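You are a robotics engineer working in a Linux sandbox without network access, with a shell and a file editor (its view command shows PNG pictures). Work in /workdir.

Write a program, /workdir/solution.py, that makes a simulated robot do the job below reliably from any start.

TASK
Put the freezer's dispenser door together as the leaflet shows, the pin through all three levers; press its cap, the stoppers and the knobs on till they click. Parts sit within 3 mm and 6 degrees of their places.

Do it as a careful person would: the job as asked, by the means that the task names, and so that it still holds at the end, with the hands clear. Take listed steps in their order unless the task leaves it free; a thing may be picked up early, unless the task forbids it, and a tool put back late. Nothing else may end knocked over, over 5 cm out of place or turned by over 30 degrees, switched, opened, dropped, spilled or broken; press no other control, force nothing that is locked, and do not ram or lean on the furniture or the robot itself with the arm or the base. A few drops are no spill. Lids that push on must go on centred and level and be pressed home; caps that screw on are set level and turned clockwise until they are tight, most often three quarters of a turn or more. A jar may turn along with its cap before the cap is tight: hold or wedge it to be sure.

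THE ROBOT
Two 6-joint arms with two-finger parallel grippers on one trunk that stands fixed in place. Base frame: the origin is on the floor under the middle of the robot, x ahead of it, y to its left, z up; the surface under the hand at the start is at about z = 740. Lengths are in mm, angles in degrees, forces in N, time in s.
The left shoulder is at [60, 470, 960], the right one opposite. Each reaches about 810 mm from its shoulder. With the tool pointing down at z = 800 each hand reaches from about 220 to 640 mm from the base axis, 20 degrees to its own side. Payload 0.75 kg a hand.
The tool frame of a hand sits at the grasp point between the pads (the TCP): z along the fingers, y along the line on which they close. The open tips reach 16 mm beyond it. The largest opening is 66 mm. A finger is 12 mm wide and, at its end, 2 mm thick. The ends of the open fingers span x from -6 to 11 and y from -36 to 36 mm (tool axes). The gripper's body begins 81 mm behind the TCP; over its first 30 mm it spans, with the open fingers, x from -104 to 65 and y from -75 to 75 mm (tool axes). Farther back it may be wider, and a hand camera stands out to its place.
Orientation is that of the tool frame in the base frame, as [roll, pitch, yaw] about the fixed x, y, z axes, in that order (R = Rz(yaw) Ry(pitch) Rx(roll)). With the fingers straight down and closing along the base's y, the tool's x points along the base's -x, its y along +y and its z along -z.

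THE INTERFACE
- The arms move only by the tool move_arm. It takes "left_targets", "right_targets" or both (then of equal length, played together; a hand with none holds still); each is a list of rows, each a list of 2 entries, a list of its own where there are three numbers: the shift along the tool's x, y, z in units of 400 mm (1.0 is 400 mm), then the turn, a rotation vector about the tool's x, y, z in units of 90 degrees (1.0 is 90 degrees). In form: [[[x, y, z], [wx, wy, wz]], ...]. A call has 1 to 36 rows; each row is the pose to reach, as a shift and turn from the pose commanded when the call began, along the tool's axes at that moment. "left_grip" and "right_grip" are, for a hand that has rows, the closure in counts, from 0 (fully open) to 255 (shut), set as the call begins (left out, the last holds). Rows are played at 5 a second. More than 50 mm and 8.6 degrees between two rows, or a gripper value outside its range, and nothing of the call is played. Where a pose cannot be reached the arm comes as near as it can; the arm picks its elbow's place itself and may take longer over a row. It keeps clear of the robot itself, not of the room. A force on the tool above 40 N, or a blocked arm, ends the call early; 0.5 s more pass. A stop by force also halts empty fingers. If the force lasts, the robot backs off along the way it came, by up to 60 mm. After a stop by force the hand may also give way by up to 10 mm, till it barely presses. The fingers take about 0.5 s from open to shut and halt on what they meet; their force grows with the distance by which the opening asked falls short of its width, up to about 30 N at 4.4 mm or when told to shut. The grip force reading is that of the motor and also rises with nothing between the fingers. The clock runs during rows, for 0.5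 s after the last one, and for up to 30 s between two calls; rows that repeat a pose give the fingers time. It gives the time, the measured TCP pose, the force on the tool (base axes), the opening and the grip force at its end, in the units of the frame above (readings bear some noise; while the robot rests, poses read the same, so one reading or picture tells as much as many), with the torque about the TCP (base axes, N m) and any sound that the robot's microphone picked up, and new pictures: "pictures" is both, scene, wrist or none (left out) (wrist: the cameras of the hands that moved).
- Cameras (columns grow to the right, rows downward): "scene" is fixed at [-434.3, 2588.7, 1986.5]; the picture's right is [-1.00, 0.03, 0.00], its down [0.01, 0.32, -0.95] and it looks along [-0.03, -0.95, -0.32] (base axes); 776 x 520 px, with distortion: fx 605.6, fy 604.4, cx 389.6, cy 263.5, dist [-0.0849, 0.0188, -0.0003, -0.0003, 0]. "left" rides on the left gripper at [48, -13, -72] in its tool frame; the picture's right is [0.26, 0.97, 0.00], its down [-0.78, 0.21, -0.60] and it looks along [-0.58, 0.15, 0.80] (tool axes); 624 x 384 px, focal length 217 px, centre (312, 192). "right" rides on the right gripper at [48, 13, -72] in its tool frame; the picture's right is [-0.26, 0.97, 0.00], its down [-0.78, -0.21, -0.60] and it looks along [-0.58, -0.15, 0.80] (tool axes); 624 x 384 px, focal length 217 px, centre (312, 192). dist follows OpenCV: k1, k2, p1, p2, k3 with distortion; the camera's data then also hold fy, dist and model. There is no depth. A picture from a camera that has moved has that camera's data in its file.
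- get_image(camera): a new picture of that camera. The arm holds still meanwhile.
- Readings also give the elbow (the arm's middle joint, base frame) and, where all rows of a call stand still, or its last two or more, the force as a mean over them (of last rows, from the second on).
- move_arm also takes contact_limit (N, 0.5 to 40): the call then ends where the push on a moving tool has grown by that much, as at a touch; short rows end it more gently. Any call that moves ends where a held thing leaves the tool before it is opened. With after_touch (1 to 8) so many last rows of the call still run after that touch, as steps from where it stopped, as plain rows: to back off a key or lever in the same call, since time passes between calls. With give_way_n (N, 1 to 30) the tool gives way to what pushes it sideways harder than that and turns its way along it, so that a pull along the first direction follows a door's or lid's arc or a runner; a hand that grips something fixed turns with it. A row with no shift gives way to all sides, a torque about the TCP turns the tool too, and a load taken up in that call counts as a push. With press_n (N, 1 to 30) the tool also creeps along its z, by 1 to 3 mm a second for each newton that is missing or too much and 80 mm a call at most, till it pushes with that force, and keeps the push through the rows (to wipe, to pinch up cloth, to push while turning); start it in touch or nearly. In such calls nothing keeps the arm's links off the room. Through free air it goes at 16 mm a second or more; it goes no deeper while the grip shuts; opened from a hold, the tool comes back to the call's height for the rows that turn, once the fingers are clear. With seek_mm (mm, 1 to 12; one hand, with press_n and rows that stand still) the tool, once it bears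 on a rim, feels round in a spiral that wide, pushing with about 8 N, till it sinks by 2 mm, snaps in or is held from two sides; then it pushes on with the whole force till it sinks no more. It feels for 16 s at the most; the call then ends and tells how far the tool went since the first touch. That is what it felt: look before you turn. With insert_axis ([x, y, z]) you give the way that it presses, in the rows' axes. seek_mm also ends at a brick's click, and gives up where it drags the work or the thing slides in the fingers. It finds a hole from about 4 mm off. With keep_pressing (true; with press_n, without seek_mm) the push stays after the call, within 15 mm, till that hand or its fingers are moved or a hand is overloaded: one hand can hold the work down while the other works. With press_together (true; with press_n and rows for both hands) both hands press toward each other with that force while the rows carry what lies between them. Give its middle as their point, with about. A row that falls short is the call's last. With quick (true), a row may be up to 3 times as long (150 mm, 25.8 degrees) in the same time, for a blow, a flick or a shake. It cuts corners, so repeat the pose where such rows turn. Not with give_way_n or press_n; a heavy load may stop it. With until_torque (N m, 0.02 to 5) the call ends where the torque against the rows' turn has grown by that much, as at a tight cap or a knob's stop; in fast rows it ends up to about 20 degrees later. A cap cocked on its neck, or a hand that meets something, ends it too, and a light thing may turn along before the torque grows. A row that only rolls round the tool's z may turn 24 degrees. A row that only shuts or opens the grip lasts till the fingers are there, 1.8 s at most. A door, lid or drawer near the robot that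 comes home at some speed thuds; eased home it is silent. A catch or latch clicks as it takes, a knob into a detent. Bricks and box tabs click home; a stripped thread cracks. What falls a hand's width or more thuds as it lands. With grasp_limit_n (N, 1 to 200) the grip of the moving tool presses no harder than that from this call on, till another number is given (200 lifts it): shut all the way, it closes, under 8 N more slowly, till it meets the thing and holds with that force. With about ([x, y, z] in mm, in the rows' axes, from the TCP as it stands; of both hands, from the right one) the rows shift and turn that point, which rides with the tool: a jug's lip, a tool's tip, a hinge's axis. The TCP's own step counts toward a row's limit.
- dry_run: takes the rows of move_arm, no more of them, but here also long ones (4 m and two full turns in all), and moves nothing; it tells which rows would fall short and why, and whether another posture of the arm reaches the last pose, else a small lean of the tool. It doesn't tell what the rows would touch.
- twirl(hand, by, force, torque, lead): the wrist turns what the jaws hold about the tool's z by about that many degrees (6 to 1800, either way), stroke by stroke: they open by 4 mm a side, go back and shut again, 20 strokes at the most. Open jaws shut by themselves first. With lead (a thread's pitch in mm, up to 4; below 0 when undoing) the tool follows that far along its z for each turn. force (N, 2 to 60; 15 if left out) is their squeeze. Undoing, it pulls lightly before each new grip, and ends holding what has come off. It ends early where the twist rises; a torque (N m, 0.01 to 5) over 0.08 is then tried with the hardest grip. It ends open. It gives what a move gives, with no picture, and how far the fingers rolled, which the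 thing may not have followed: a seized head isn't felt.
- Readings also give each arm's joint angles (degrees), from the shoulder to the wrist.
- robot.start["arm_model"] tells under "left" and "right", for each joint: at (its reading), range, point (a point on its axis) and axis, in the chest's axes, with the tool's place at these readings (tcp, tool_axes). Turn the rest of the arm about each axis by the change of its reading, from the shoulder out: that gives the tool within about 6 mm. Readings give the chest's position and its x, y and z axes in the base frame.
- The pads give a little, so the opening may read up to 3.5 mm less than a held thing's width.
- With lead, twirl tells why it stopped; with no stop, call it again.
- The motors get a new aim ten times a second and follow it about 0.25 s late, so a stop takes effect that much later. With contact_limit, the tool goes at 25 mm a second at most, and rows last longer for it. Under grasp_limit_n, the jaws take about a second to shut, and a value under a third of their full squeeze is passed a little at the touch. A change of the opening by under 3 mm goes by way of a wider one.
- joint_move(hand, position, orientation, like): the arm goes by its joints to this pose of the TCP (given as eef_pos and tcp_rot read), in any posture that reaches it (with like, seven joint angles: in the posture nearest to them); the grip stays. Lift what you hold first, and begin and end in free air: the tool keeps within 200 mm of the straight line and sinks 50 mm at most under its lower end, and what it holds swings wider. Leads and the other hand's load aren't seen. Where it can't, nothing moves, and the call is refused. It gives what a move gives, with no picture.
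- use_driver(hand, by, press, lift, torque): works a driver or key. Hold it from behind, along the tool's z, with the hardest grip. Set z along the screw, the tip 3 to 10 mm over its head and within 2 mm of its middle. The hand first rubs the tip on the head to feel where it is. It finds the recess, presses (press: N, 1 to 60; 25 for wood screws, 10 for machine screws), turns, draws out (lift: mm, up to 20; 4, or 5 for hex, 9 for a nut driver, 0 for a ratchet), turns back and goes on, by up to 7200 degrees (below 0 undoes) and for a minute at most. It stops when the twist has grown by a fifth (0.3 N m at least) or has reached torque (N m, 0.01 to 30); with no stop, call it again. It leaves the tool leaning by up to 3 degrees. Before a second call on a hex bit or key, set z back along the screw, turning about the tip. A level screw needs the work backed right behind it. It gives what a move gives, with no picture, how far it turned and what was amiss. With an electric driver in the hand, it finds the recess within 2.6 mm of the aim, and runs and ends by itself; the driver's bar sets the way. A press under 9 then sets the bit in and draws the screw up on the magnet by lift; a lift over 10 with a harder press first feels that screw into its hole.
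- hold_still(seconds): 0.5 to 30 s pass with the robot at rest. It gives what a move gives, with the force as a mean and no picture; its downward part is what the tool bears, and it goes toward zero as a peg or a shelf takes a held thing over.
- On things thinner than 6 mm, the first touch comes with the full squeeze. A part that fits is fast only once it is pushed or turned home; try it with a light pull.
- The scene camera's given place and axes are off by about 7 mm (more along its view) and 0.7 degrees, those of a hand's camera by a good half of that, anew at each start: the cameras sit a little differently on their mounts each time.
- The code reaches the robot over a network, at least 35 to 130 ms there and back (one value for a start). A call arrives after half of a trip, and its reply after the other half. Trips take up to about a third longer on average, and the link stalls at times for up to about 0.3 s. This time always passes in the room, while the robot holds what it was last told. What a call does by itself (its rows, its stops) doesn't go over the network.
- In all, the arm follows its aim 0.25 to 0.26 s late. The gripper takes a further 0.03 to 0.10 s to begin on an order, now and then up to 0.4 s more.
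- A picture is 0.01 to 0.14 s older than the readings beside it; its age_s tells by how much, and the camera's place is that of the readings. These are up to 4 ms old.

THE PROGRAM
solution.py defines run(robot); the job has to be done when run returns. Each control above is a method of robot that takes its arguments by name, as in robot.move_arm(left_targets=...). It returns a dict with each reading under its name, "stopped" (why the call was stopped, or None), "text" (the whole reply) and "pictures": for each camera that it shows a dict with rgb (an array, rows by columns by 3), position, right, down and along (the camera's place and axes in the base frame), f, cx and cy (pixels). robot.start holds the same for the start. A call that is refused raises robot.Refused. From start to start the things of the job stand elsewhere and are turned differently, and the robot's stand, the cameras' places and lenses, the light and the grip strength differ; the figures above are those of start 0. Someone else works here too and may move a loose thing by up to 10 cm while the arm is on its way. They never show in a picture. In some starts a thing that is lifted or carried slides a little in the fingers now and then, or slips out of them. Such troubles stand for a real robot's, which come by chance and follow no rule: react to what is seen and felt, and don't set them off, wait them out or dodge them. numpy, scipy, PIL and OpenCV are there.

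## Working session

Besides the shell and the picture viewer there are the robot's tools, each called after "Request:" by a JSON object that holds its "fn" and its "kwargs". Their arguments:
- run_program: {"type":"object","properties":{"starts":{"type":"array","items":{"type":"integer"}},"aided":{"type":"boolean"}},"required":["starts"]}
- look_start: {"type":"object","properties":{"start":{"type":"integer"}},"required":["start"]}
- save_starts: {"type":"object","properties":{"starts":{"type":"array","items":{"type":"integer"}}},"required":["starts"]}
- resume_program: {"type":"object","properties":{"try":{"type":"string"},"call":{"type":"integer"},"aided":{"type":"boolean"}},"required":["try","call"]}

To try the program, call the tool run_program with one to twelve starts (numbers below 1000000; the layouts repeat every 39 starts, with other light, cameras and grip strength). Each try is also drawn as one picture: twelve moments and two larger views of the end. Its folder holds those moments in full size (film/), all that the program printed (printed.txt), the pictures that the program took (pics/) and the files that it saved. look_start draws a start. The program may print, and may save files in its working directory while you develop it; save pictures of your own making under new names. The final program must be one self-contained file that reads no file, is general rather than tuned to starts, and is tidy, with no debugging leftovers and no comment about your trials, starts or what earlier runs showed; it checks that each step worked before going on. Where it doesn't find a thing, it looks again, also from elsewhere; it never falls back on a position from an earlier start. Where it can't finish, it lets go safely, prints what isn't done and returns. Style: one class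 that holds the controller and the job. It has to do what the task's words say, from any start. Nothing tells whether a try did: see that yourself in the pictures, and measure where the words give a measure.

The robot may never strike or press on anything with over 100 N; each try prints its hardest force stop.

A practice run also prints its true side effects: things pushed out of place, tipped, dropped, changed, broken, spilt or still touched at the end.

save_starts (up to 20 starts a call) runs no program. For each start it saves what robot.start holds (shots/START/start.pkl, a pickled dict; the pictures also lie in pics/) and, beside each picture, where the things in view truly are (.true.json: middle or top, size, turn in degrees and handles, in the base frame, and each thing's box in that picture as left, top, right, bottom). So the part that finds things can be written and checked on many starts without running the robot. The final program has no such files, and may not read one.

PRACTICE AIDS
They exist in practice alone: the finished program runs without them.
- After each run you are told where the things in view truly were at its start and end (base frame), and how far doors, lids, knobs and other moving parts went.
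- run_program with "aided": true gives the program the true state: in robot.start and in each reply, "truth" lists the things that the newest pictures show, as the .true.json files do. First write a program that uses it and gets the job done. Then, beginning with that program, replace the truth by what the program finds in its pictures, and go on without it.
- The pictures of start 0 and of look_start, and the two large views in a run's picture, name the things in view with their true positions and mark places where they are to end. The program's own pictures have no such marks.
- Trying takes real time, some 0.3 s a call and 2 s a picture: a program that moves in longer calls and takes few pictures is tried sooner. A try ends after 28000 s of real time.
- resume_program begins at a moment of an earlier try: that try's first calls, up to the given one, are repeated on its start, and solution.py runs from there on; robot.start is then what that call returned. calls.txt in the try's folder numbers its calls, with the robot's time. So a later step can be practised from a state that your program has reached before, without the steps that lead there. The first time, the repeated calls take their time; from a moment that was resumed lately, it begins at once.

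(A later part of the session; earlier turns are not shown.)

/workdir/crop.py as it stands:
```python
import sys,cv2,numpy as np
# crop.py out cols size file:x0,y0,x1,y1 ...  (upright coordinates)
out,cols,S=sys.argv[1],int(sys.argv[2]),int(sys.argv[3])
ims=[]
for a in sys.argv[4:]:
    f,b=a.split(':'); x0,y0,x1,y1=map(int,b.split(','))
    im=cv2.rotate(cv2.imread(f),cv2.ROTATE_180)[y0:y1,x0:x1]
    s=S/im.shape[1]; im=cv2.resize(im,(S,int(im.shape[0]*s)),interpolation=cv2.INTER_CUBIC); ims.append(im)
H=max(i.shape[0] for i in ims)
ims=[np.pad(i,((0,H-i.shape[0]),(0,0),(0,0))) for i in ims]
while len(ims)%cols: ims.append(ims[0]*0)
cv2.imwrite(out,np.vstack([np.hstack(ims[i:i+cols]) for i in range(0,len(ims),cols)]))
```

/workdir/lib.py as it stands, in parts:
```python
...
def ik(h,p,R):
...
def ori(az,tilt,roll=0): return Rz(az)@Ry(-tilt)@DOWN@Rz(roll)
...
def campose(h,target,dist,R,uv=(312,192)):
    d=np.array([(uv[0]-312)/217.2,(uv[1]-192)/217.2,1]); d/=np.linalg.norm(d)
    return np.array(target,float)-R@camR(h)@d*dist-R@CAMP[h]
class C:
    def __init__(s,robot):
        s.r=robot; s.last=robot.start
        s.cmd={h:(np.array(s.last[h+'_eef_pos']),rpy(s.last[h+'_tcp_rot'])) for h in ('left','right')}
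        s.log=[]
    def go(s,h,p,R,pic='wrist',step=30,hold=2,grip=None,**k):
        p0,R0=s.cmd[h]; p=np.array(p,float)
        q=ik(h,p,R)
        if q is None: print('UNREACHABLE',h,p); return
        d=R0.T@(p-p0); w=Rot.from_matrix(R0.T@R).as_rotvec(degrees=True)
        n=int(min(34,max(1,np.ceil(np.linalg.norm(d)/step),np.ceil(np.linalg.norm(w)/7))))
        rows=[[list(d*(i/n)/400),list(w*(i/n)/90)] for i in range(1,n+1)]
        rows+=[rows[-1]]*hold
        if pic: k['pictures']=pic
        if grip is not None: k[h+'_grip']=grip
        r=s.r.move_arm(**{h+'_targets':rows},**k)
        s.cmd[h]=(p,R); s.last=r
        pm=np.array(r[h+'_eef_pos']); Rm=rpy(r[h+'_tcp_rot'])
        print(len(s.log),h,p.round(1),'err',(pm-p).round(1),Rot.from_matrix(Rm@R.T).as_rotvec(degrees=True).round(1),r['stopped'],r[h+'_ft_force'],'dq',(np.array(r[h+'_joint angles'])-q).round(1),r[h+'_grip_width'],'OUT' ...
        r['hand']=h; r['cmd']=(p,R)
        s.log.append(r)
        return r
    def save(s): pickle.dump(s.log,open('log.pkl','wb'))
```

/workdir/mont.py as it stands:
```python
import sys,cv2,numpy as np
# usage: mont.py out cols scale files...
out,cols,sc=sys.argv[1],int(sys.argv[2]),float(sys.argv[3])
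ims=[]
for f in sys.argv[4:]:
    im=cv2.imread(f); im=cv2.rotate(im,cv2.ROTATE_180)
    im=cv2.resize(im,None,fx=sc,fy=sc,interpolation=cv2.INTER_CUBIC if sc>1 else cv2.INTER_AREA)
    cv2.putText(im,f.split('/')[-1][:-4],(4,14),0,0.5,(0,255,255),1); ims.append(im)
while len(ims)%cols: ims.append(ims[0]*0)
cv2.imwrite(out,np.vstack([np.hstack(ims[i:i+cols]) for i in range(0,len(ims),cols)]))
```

View /workdir/m.png

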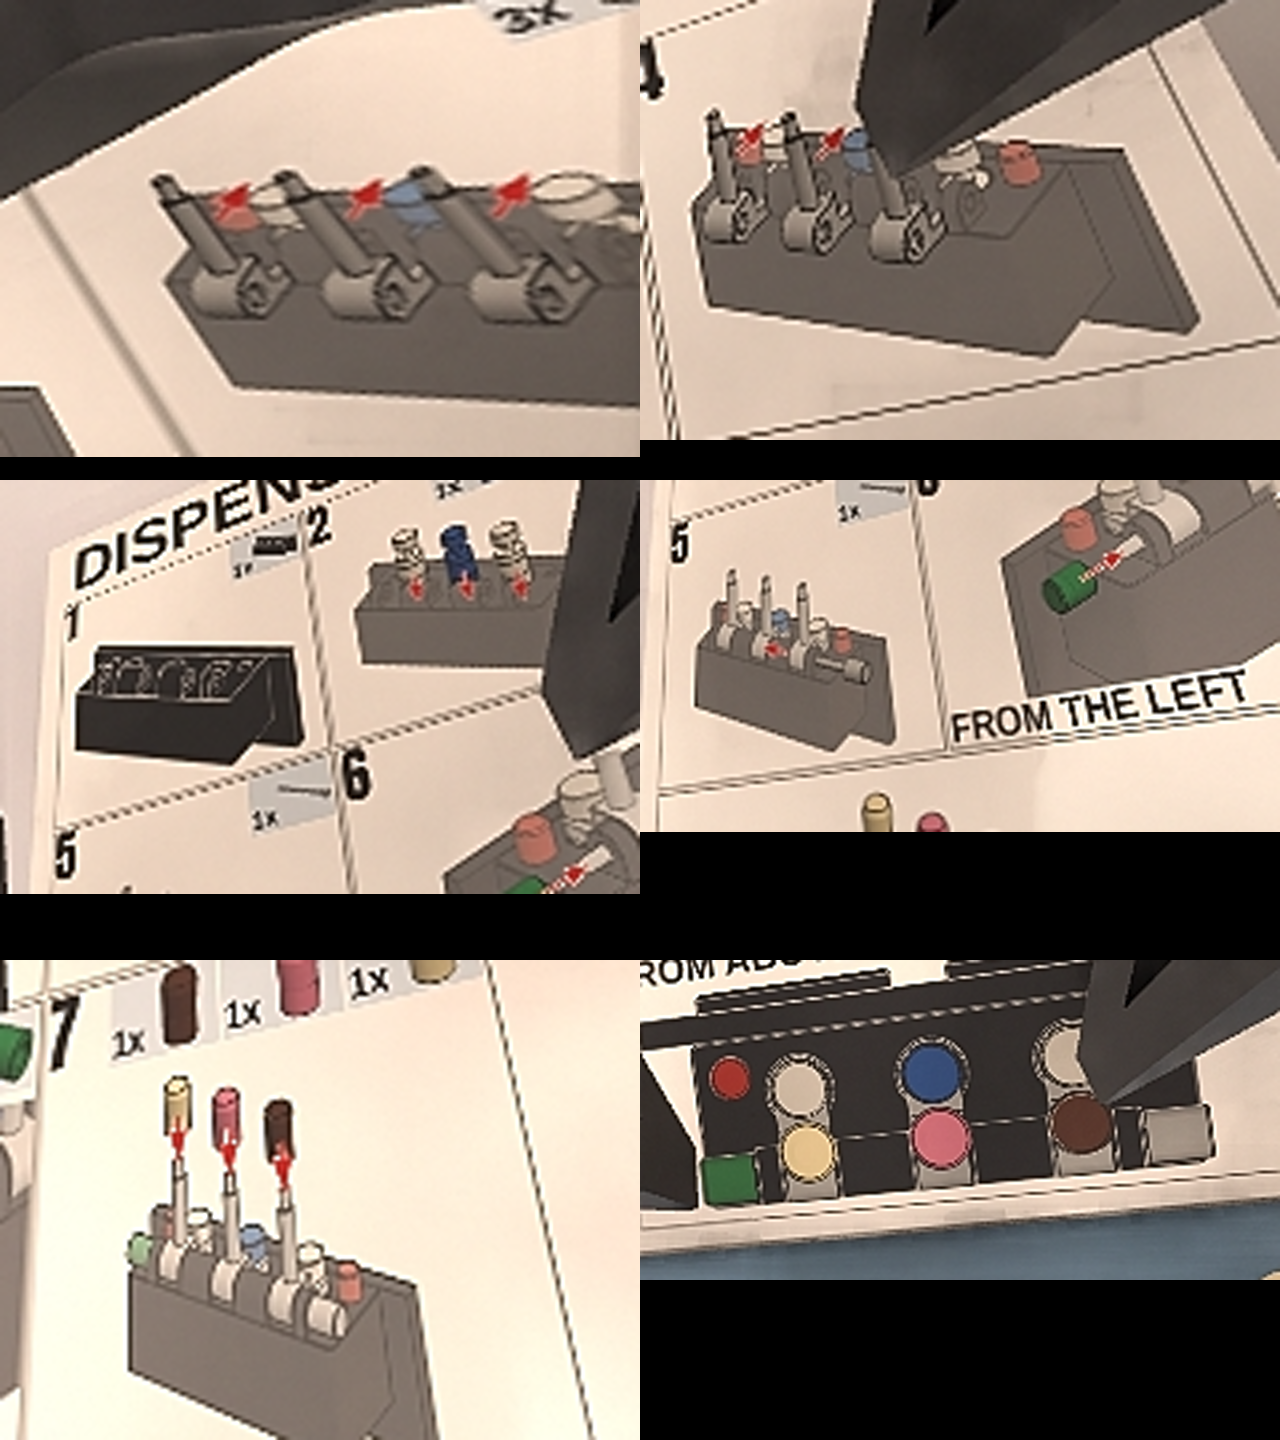

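```bash
cd /workdir && python3 mont.py m.png 2 1 v/a{14,16,17,18,21,22,30,31}.png
```

```text
(no output)
```

View /workdir/m.png

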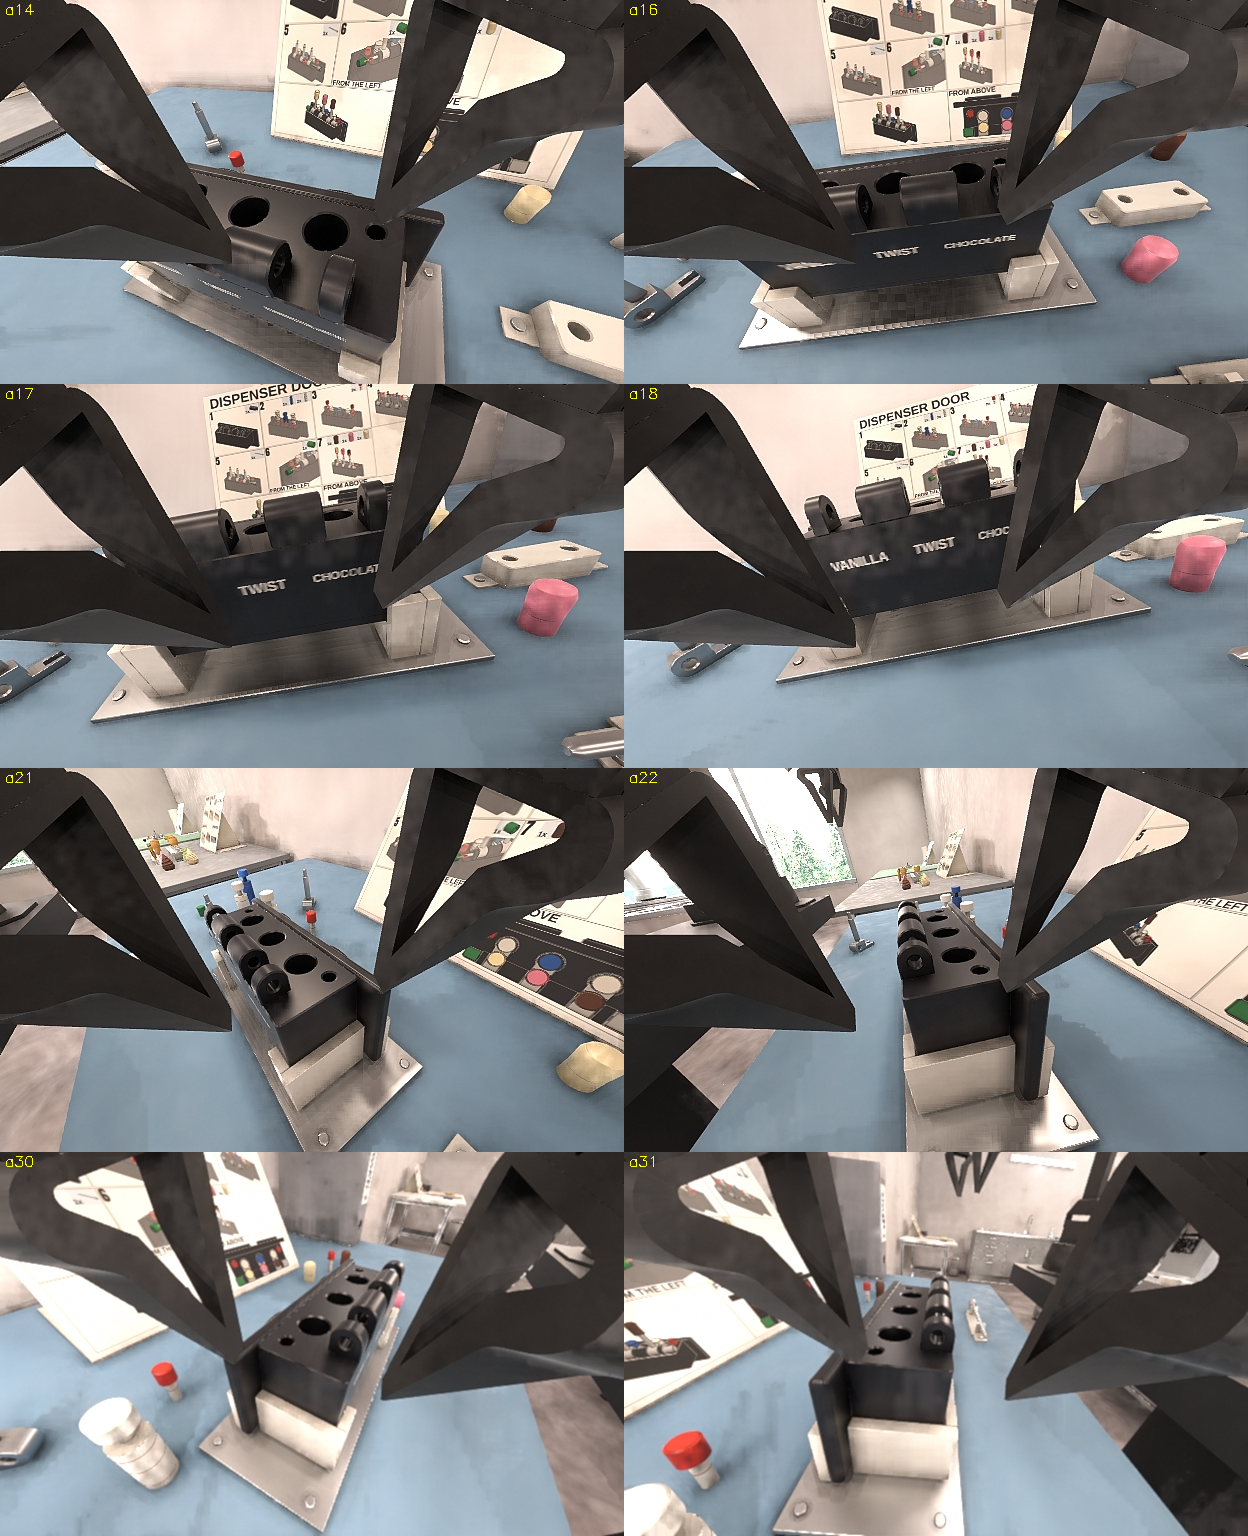

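```bash
cd /workdir && python3 - <<'E'
import cv2,numpy as np
for k in range(2):
    ims=[]
    for s in range(20*k,20*k+20):
        im=cv2.rotate(cv2.imread(f'shots/{s}/pics/000_right.png'),cv2.ROTATE_180)[0:300,130:450].copy()
        cv2.putText(im,str(s),(4,295),0,0.6,(0,255,255),2); ims.append(im)
    cv2.imwrite(f'm{k}.png',np.vstack([np.hstack(ims[i:i+5]) for i in range(0,20,5)]))
E
```

```text
(no output)
```

View /workdir/m0.png

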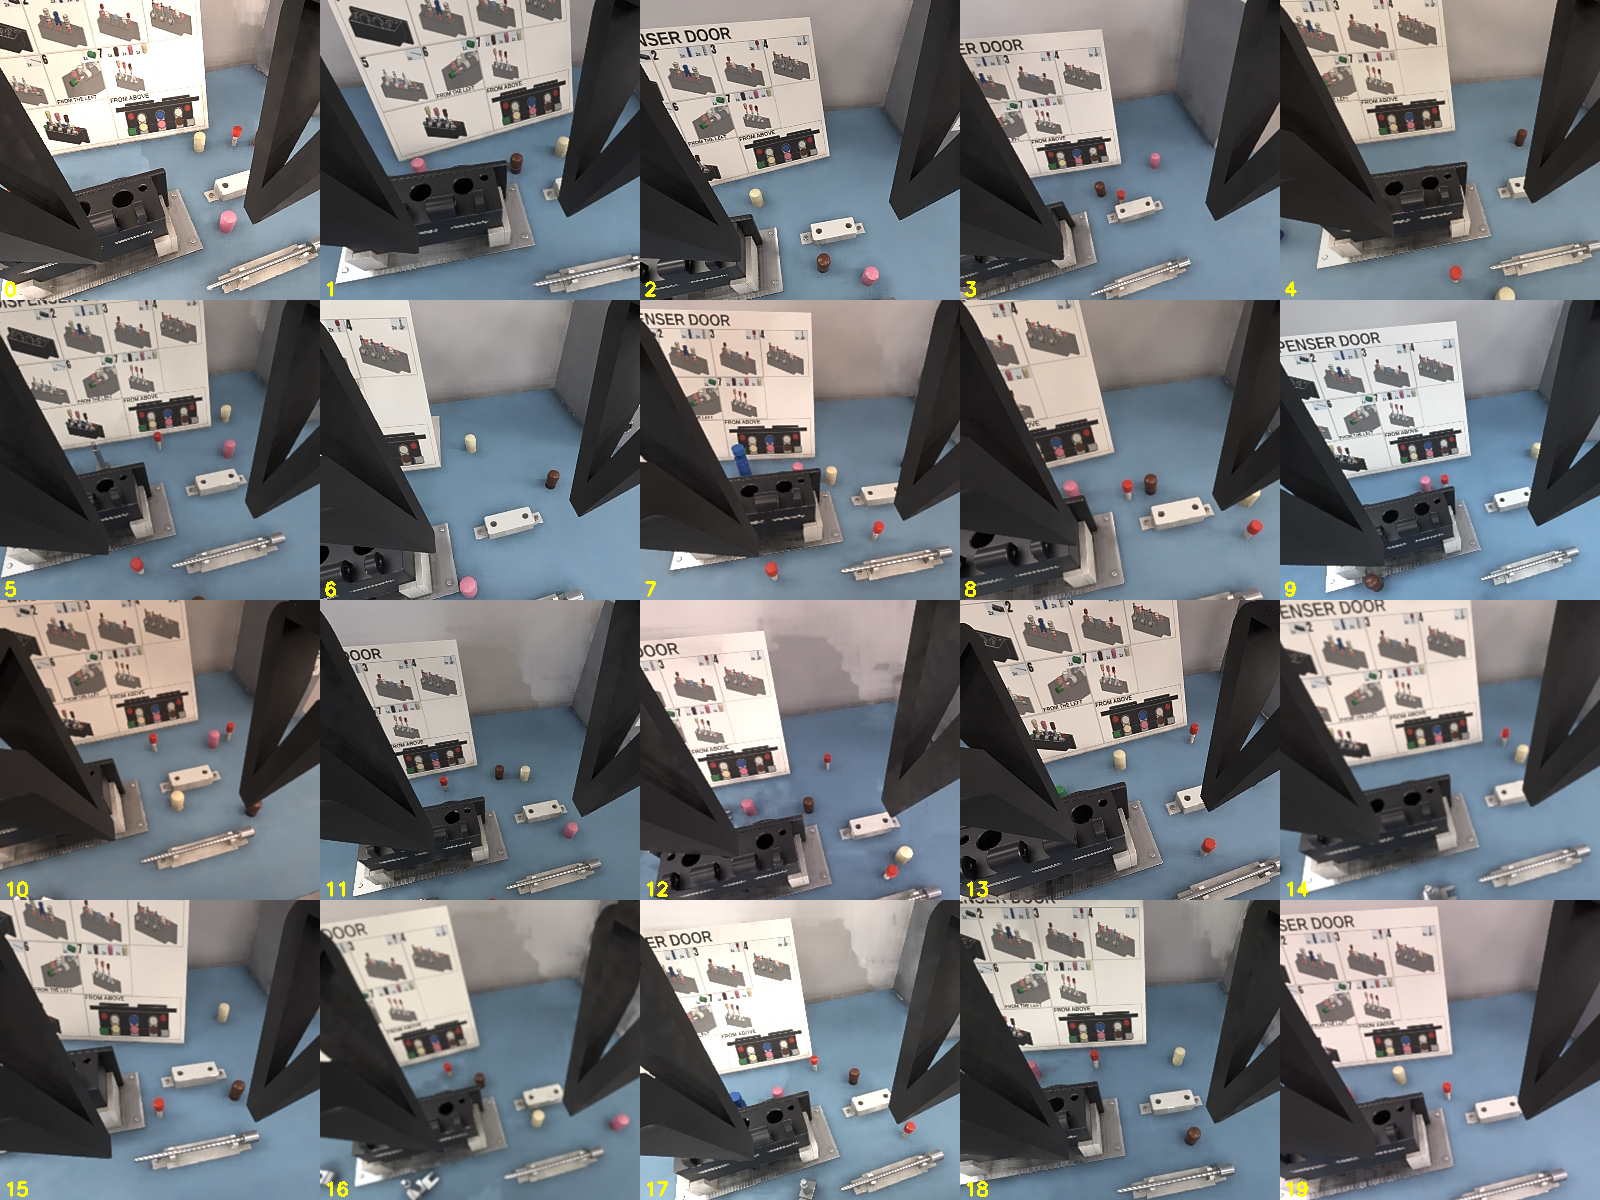

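```bash
cd /workdir
sed -i 's/        print(len(s.log),h,p.round(1)/        if s.verbose: print(len(s.log),h,p.round(1)/; s/        s.log=\[\]/        s.log=[]; s.verbose=False/' lib.py
cat > solution.py <<'E'
import sys; sys.path.insert(0,'/workdir')
from lib import *
def run(robot):
    c=C(robot)
    # start 13: sharp right camera
    T=robot.start['truth']
    c.go('left',[300,400,1050],ori(-20,0),pic=None)
    def orbit(h,t,azs,tilts,d=110,uv=(312,120)):
        first=True
        for az in azs:
            for tl in tilts:
                R=ori(az,tl); p=campose(h,t,d,R,uv)
                if ik(h,p,R) is None: continue
                if first: c.go(h,[p[0],p[1],930],R,pic=None); first=False
                c.go(h,p,R)
        p,R=c.cmd[h]; c.go(h,[p[0],p[1],930],R,pic=None)
    orbit('left',[313,282,790],[-130,-85,-40,5,50],[0],d=120,uv=(312,130))
    orbit('left',[313,282,780],[50,5,-40],[22],d=120,uv=(312,130))
    c.go('left',[400,380,930],ori(-20,0),pic=None)
    orbit('left',[447,406,752],[-20],[0,15],d=110,uv=(312,150))
    orbit('left',[565,367,800],[-10],[10,25],d=125,uv=(312,140))
    c.go('left',[330,250,1000],ori(-40,20),pic=None)
    c.go('right',[330,-200,950],ori(15,0),pic=None)
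    orbit('right',[428,-201,765],[20],[0],d=100,uv=(312,160))
    orbit('right',[606,-309,770],[10],[10,30],d=105,uv=(312,160))
    # gripper views
    c.go('right',[400,-110,1000],ori(80,60),pic=None)
    for az,t in ((-90,0),(-45,0),(0,0),(0,45)):
        c.go('left',[400,110,1000],ori(az,t),pic=None)
        r=robot.get_image(camera='right'); r['hand']='right'; c.log.append(r)
    c.go('left',[400,110,1000],ori(0,45),grip=255,hold=4)
    r=robot.get_image(camera='right'); r['hand']='right'; c.log.append(r)
    print(r.keys())
    c.go('right',[400,-110,1000],ori(80,60),grip=255,hold=4)
    for g in (200,150,100,50,0):
        r=c.go('right',[400,-110,1000],ori(80,60),grip=g,hold=4); print(g,r['right_grip_width'],r['right_finger_force'])
    c.save()
E
cat > dump.py <<'E'
import sys,pickle,cv2
L=pickle.load(open(sys.argv[1]+'/log.pkl','rb')); o=[]
for i,r in enumerate(L):
    for h,c in r.get('pictures',{}).items():
        cv2.imwrite(f'v/{sys.argv[2]}{i}.png',c['rgb'][:,:,::-1]); o.append(f'{i}{h[0]}')
print(*o)
E
```

```text
(no output)
```

Request:
{"fn": "run_program", "kwargs": {"starts": [0], "aided": true}}

```text
start 0: the program ran to its end; ended at 94 s after 48 calls; force stops 0; side effects: none; picture: runs/006_start0/film.png
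truly, at the start (base frame, mm): draw valve middle [541.0, 178.0, 784.0], turned 156.0 degrees; draw lever middle [661.0, 234.0, 785.0], turned -46.0 degrees; twist valve middle [565.0, 367.0, 784.0], turned -74.0 degrees; draw lever middle [461.0, 257.0, 785.0], turned -121.0 degrees; draw valve middle [522.0, 282.0, 784.0], turned 99.0 degrees; draw lever middle [313.0, 282.0, 785.0], turned -40.0 degrees; pivot pin middle [345.0, -226.0, 762.0], turned 0.0 degrees; lever knob middle [621.0, -230.0, 761.0], turned 145.0 degrees; lever knob middle [428.0, -201.0, 761.0], turned 148.0 degrees; lever knob middle [587.0, -360.0, 761.0], turned -145.0 degrees; prime stopper middle [594.0, 123.0, 764.0], turned 110.0 degrees; prime stopper middle [606.0, -309.0, 764.0], turned 151.0 degrees; pin cap middle [447.0, 406.0, 752.0], turned -20.0 degrees; dispenser door middle [469.0, 0.0, 809.0], turned -90.0 degrees
truly, at the end (base frame, mm): draw valve middle [541.0, 178.0, 784.0], turned 156.0 degrees; draw lever middle [661.0, 234.0, 785.0], turned -46.0 degrees; twist valve middle [565.0, 367.0, 784.0], turned -74.0 degrees; draw lever middle [461.0, 257.0, 785.0], turned -121.0 degrees; draw valve middle [522.0, 282.0, 784.0], turned 99.0 degrees; draw lever middle [313.0, 282.0, 785.0], turned -40.0 degrees; pivot pin middle [345.0, -226.0, 762.0], turned 0.0 degrees; lever knob middle [621.0, -230.0, 761.0], turned 145.0 degrees; lever knob middle [428.0, -201.0, 761.0], turned 148.0 degrees; lever knob middle [585.0, -362.0, 761.0], turned -149.0 degrees; prime stopper middle [594.0, 123.0, 764.0], turned 110.0 degrees; prime stopper middle [606.0, -309.0, 764.0], turned 151.0 degrees; pin cap middle [447.0, 406.0, 752.0], turned -20.0 degrees; dispenser door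 middle [469.0, 0.0, 809.0], turned -90.0 degrees; leaflet middle [790.0, -77.0, 873.0], turned -96.0 degrees
dict_keys(['stopped', 'text', 'taken', 'truth', 'pictures', 'hand'])
200 14.0 0.0
150 26.9 0.1
100 40.0 0.0
50 53.0 0.0
0 66.0 0.0
```

```bash
cd /workdir && python3 dump.py runs/006_start0 b; python3 crop.py m.png 4 400 $(for i in 2 3 4 5 6 9 10 11; do echo v/b$i.png:210,130,410,384; done) $(for i in 15 19 20 25; do echo v/b$i.png:210,130,410,384; done)
```

```text
2l 3l 4l 5l 6l 9l 10l 11l 15l 16l 19l 20l 25r 28r 29r 33r 35r 37r 39r 40l 41r 42r 43r 44r 45r 46r 47r
```

View /workdir/m.png

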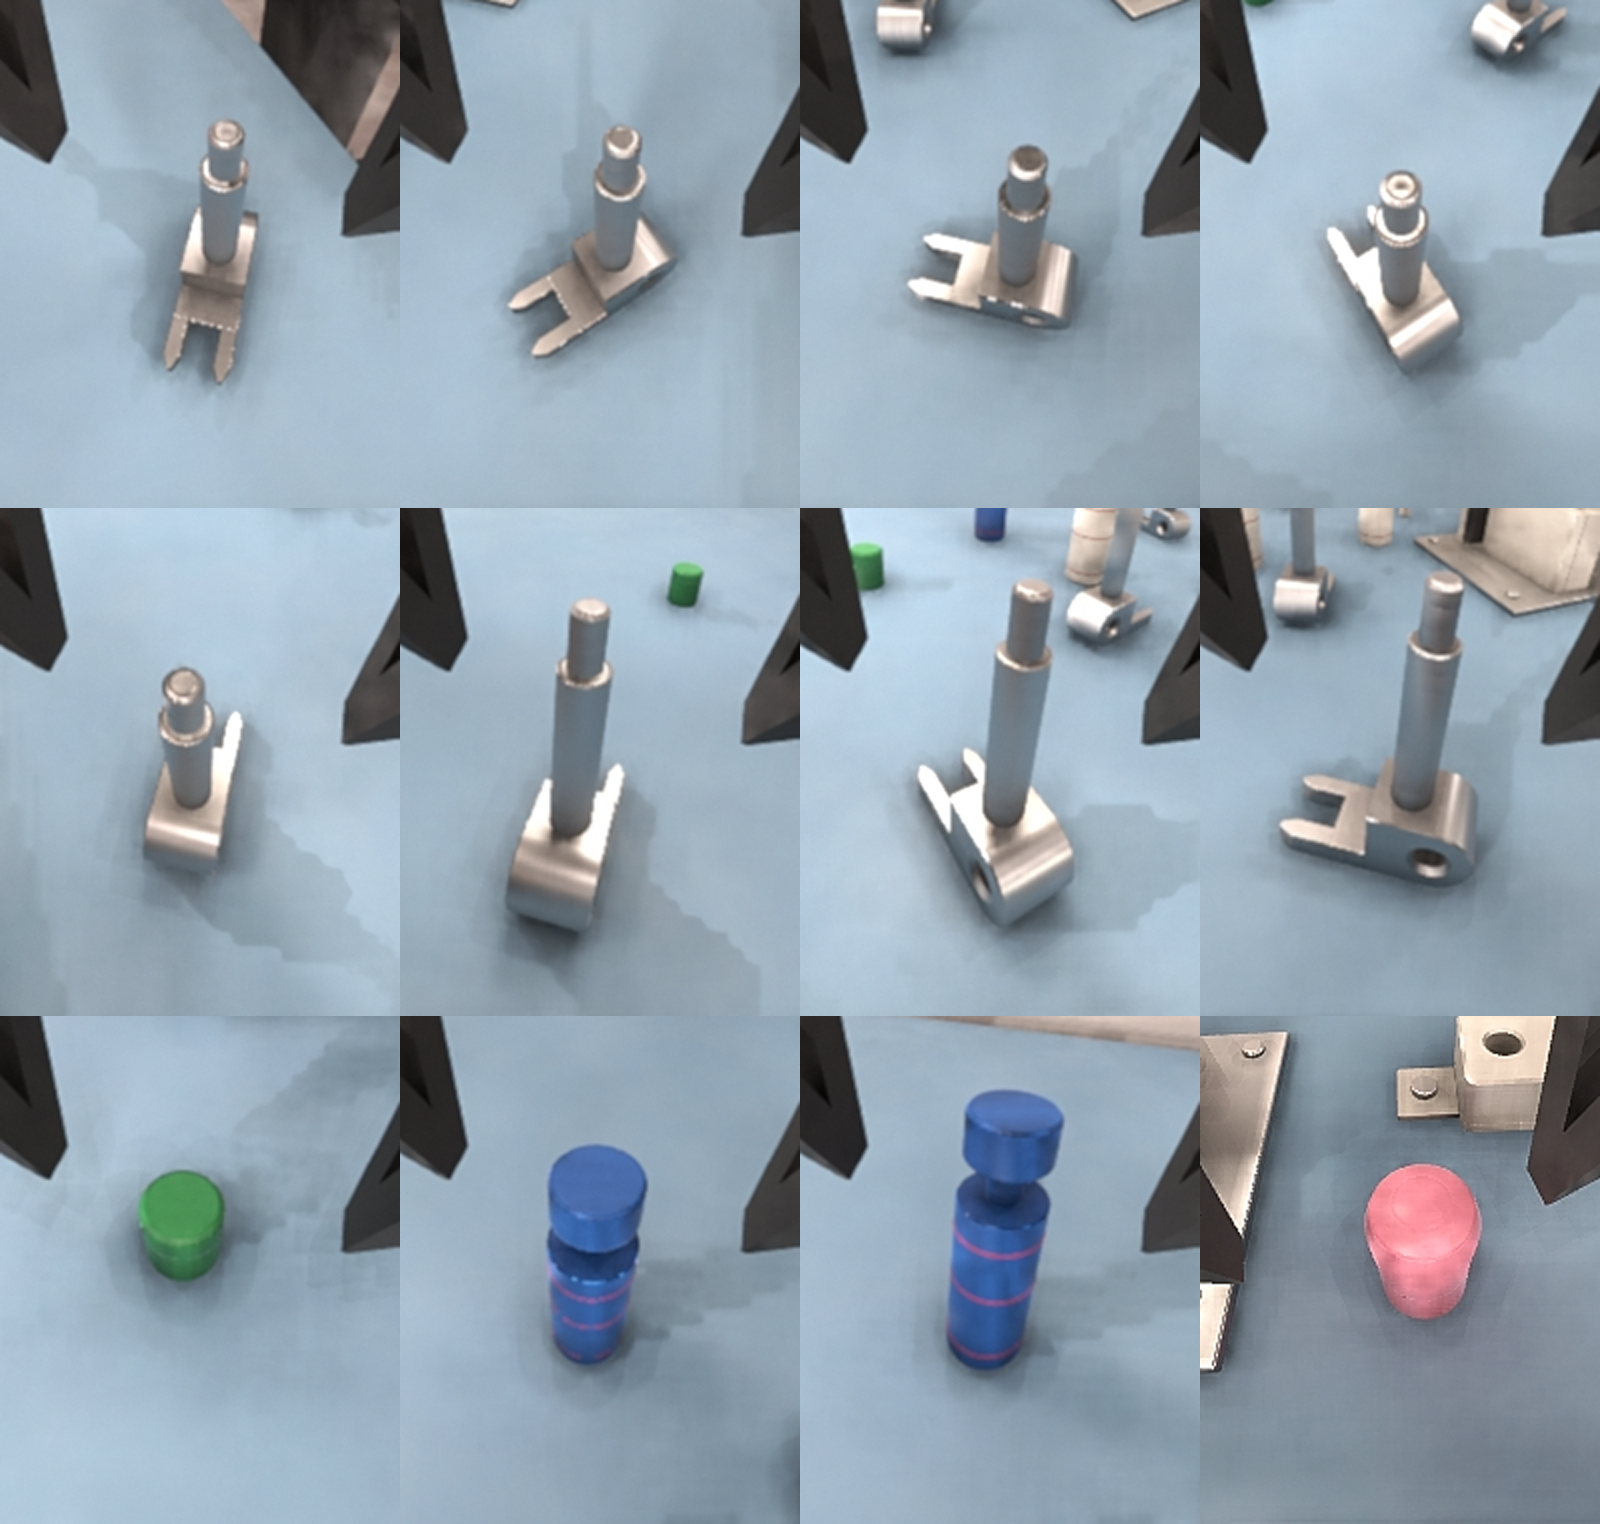

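```bash
cd /workdir && python3 mont.py m.png 2 1 v/b{29,33,35,37,39,42}.png v/a{24,25}.png
```

```text
(no output)
```

View /workdir/m.png

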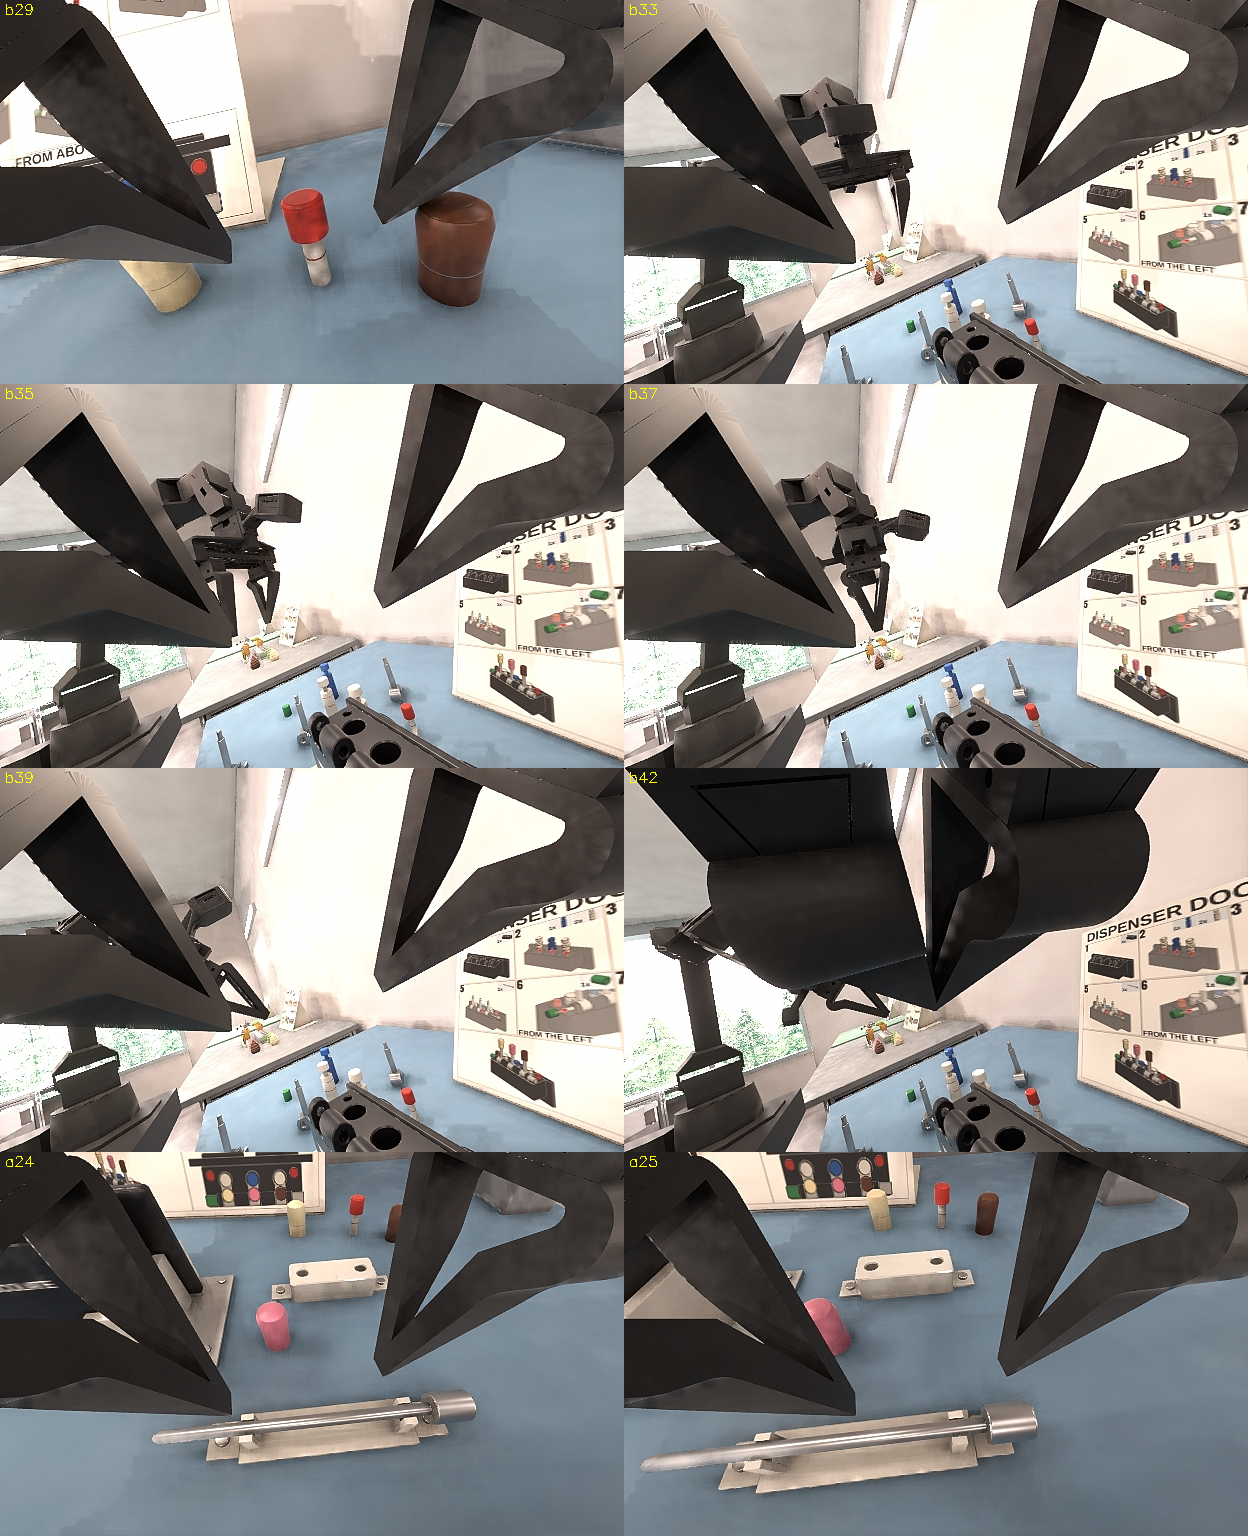

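```bash
cd /workdir && cat > ba0.py <<'E'
from lib import *
from scipy.optimize import least_squares
L=pickle.load(open('runs/005_start0/log.pkl','rb'))
obs={14:dict(bM=(250,210),bR=(325,231),sR=(376,232),cBR=(428,272)),
16:dict(pFL=(115,349),pFR=(472,301),cFL=(137,323),cFR=(458,286),tFR=(428,203),bM=(269,182),bR=(340,174)),
17:dict(pFL=(91,337),pFR=(494,273),cFL=(119,311),cFR=(463,255),bR=(335,131)),
18:dict(pFL=(152,298),pFR=(526,225),cFL=(174,276),cFR=(497,210)),
21:dict(bL=(252,151),bM=(272,170),bR=(300,195),sR=(329,208),cBR=(404,295),cFR=(323,370),pBR=(422,298),hR=(272,218),tFR=(283,251),tBR=(357,213)),
22:dict(bL=(312,149),bM=(321,164),bR=(334,186),sR=(356,201),hR=(292,195),cBR=(446,353),pBR=(474,370),tFR=(278,228)),
30:dict(bR=(357,128),bM=(340,147),bL=(314,174),sL=(286,188),hL=(343,189),cBL=(217,289),cFL=(310,349),pBL=(199,293),pFL=(322,378)),
31:dict(bR=(289,142),bM=(282,158),bL=(271,181),sL=(253,198),hL=(313,183),cBL=(175,355),cFL=(315,367))}
P0=dict(bx=5,by=55,zt=845,sx=5,sy=85,pF=-60,pB=60,py=140,cF=-50,cB=50,cy=130,hx=-30,hy=75,hz=857,tF=-45,ty=100,tB=25)
def pts(p):
    D={'bM':(p['bx'],0,p['zt'])}
    for n,s in (('L',1),('R',-1)):
        D['b'+n]=(p['bx'],s*p['by'],p['zt']); D['s'+n]=(p['sx'],s*p['sy'],p['zt']); D['h'+n]=(p['hx'],s*p['hy'],p['hz'])
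        for f in 'FB':
            D['p'+f+n]=(p['p'+f],s*p['py'],743); D['c'+f+n]=(p['c'+f],s*p['cy'],744); D['t'+f+n]=(p['t'+f],s*p['ty'],p['zt'])
    return {k:np.array(v)+[469,0,0] for k,v in D.items()}
keys=list(P0); ids=list(obs)
def cam(i):
    c=list(L[i]['pictures'].values())[0]; return np.array(c['position']),np.array([c['right'],c['down'],c['along']]).T
def res(x):
    p=dict(zip(keys,x)); D=pts(p); o=[(p['tF']+45)*5,(p['hz']+13-870)]
    for j,i in enumerate(ids):
        d=x[len(keys)+6*j:][:6]; t,R=cam(i); t=t+d[:3]; R=Rot.from_rotvec(d[3:],degrees=True).as_matrix()@R
        for k,(u,v) in obs[i].items():
            X=R.T@(D[k]-t); o+=[312+217.2*X[0]/X[2]-(623-u),192+217.2*X[1]/X[2]-(383-v)]
        o+=list(d[:3]/10)+list(d[3:]/5)
    return np.array(o)
r=least_squares(res,np.r_[list(P0.values()),np.zeros(6*len(ids))],loss='soft_l1')
print({k:round(v,1) for k,v in zip(keys,r.x.tolist())},np.abs(r.fun).mean())
for j,i in enumerate(ids): print(i,r.x[len(keys)+6*j:][:6],L[i][L[i]['hand']+'_joint angles'])
pickle.dump({i:r.x[len(keys)+6*j:][:6] for j,i in enumerate(ids)},open('ba0.pkl','wb'))
E
python3 ba0.py; python3 crop.py m.png 2 760 v/a22.png:250,110,490,384 v/a14.png:200,150,460,384 v/a17.png:160,90,500,300 v/a21.png:190,110,430,384
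```

```text
{'bx': -2.6, 'by': 55.1, 'zt': 846.0, 'sx': 6.3, 'sy': 84.0, 'pF': -65.1, 'pB': 63.6, 'py': 151.0, 'cF': -48.2, 'cB': 51.8, 'cy': 140.3, 'hx': -36.4, 'hy': 76.2, 'hz': 856.8, 'tF': -45.0, 'ty': 100.4, 'tB': 19.8} 0.6151659374693603
14 [-2.95  3.54  1.78  1.91 -0.19 -4.16] [47.0, 41.1, 0.0, 60.3, -1.0, 69.9, 6.8]
16 [-3.37  1.18  1.86  3.23 -0.56 -4.84] [55.6, 38.1, 0.0, 68.2, -10.5, 63.6, 44.3]
17 [ 3.13  2.92  6.18  3.55  2.14 -4.91] [60.3, 35.4, 0.0, 83.6, -24.8, 46.6, 60.2]
18 [ 8.28  6.87 12.46  3.54  5.25 -5.27] [66.4, 38.2, 0.0, 84.2, -34.9, 42.9, 74.1]
21 [-8.06  3.83  3.06  1.56 -0.28 -5.06] [38.6, 26.2, 0.0, 85.1, 10.6, 57.2, -41.4]
22 [-7.02  1.72  4.37  0.77  0.46 -4.75] [32.2, 29.3, 0.0, 87.6, 28.6, 55.8, -82.8]
30 [-9.91  3.19 -2.65  0.5  -2.51 -1.07] [38.6, 27.9, 0.0, 83.8, 10.6, 57.6, -41.0]
31 [-6.28  3.51 -1.58  0.48 -2.12 -0.91] [32.4, 28.8, 0.0, 86.8, 28.0, 57.4, -81.9]
```

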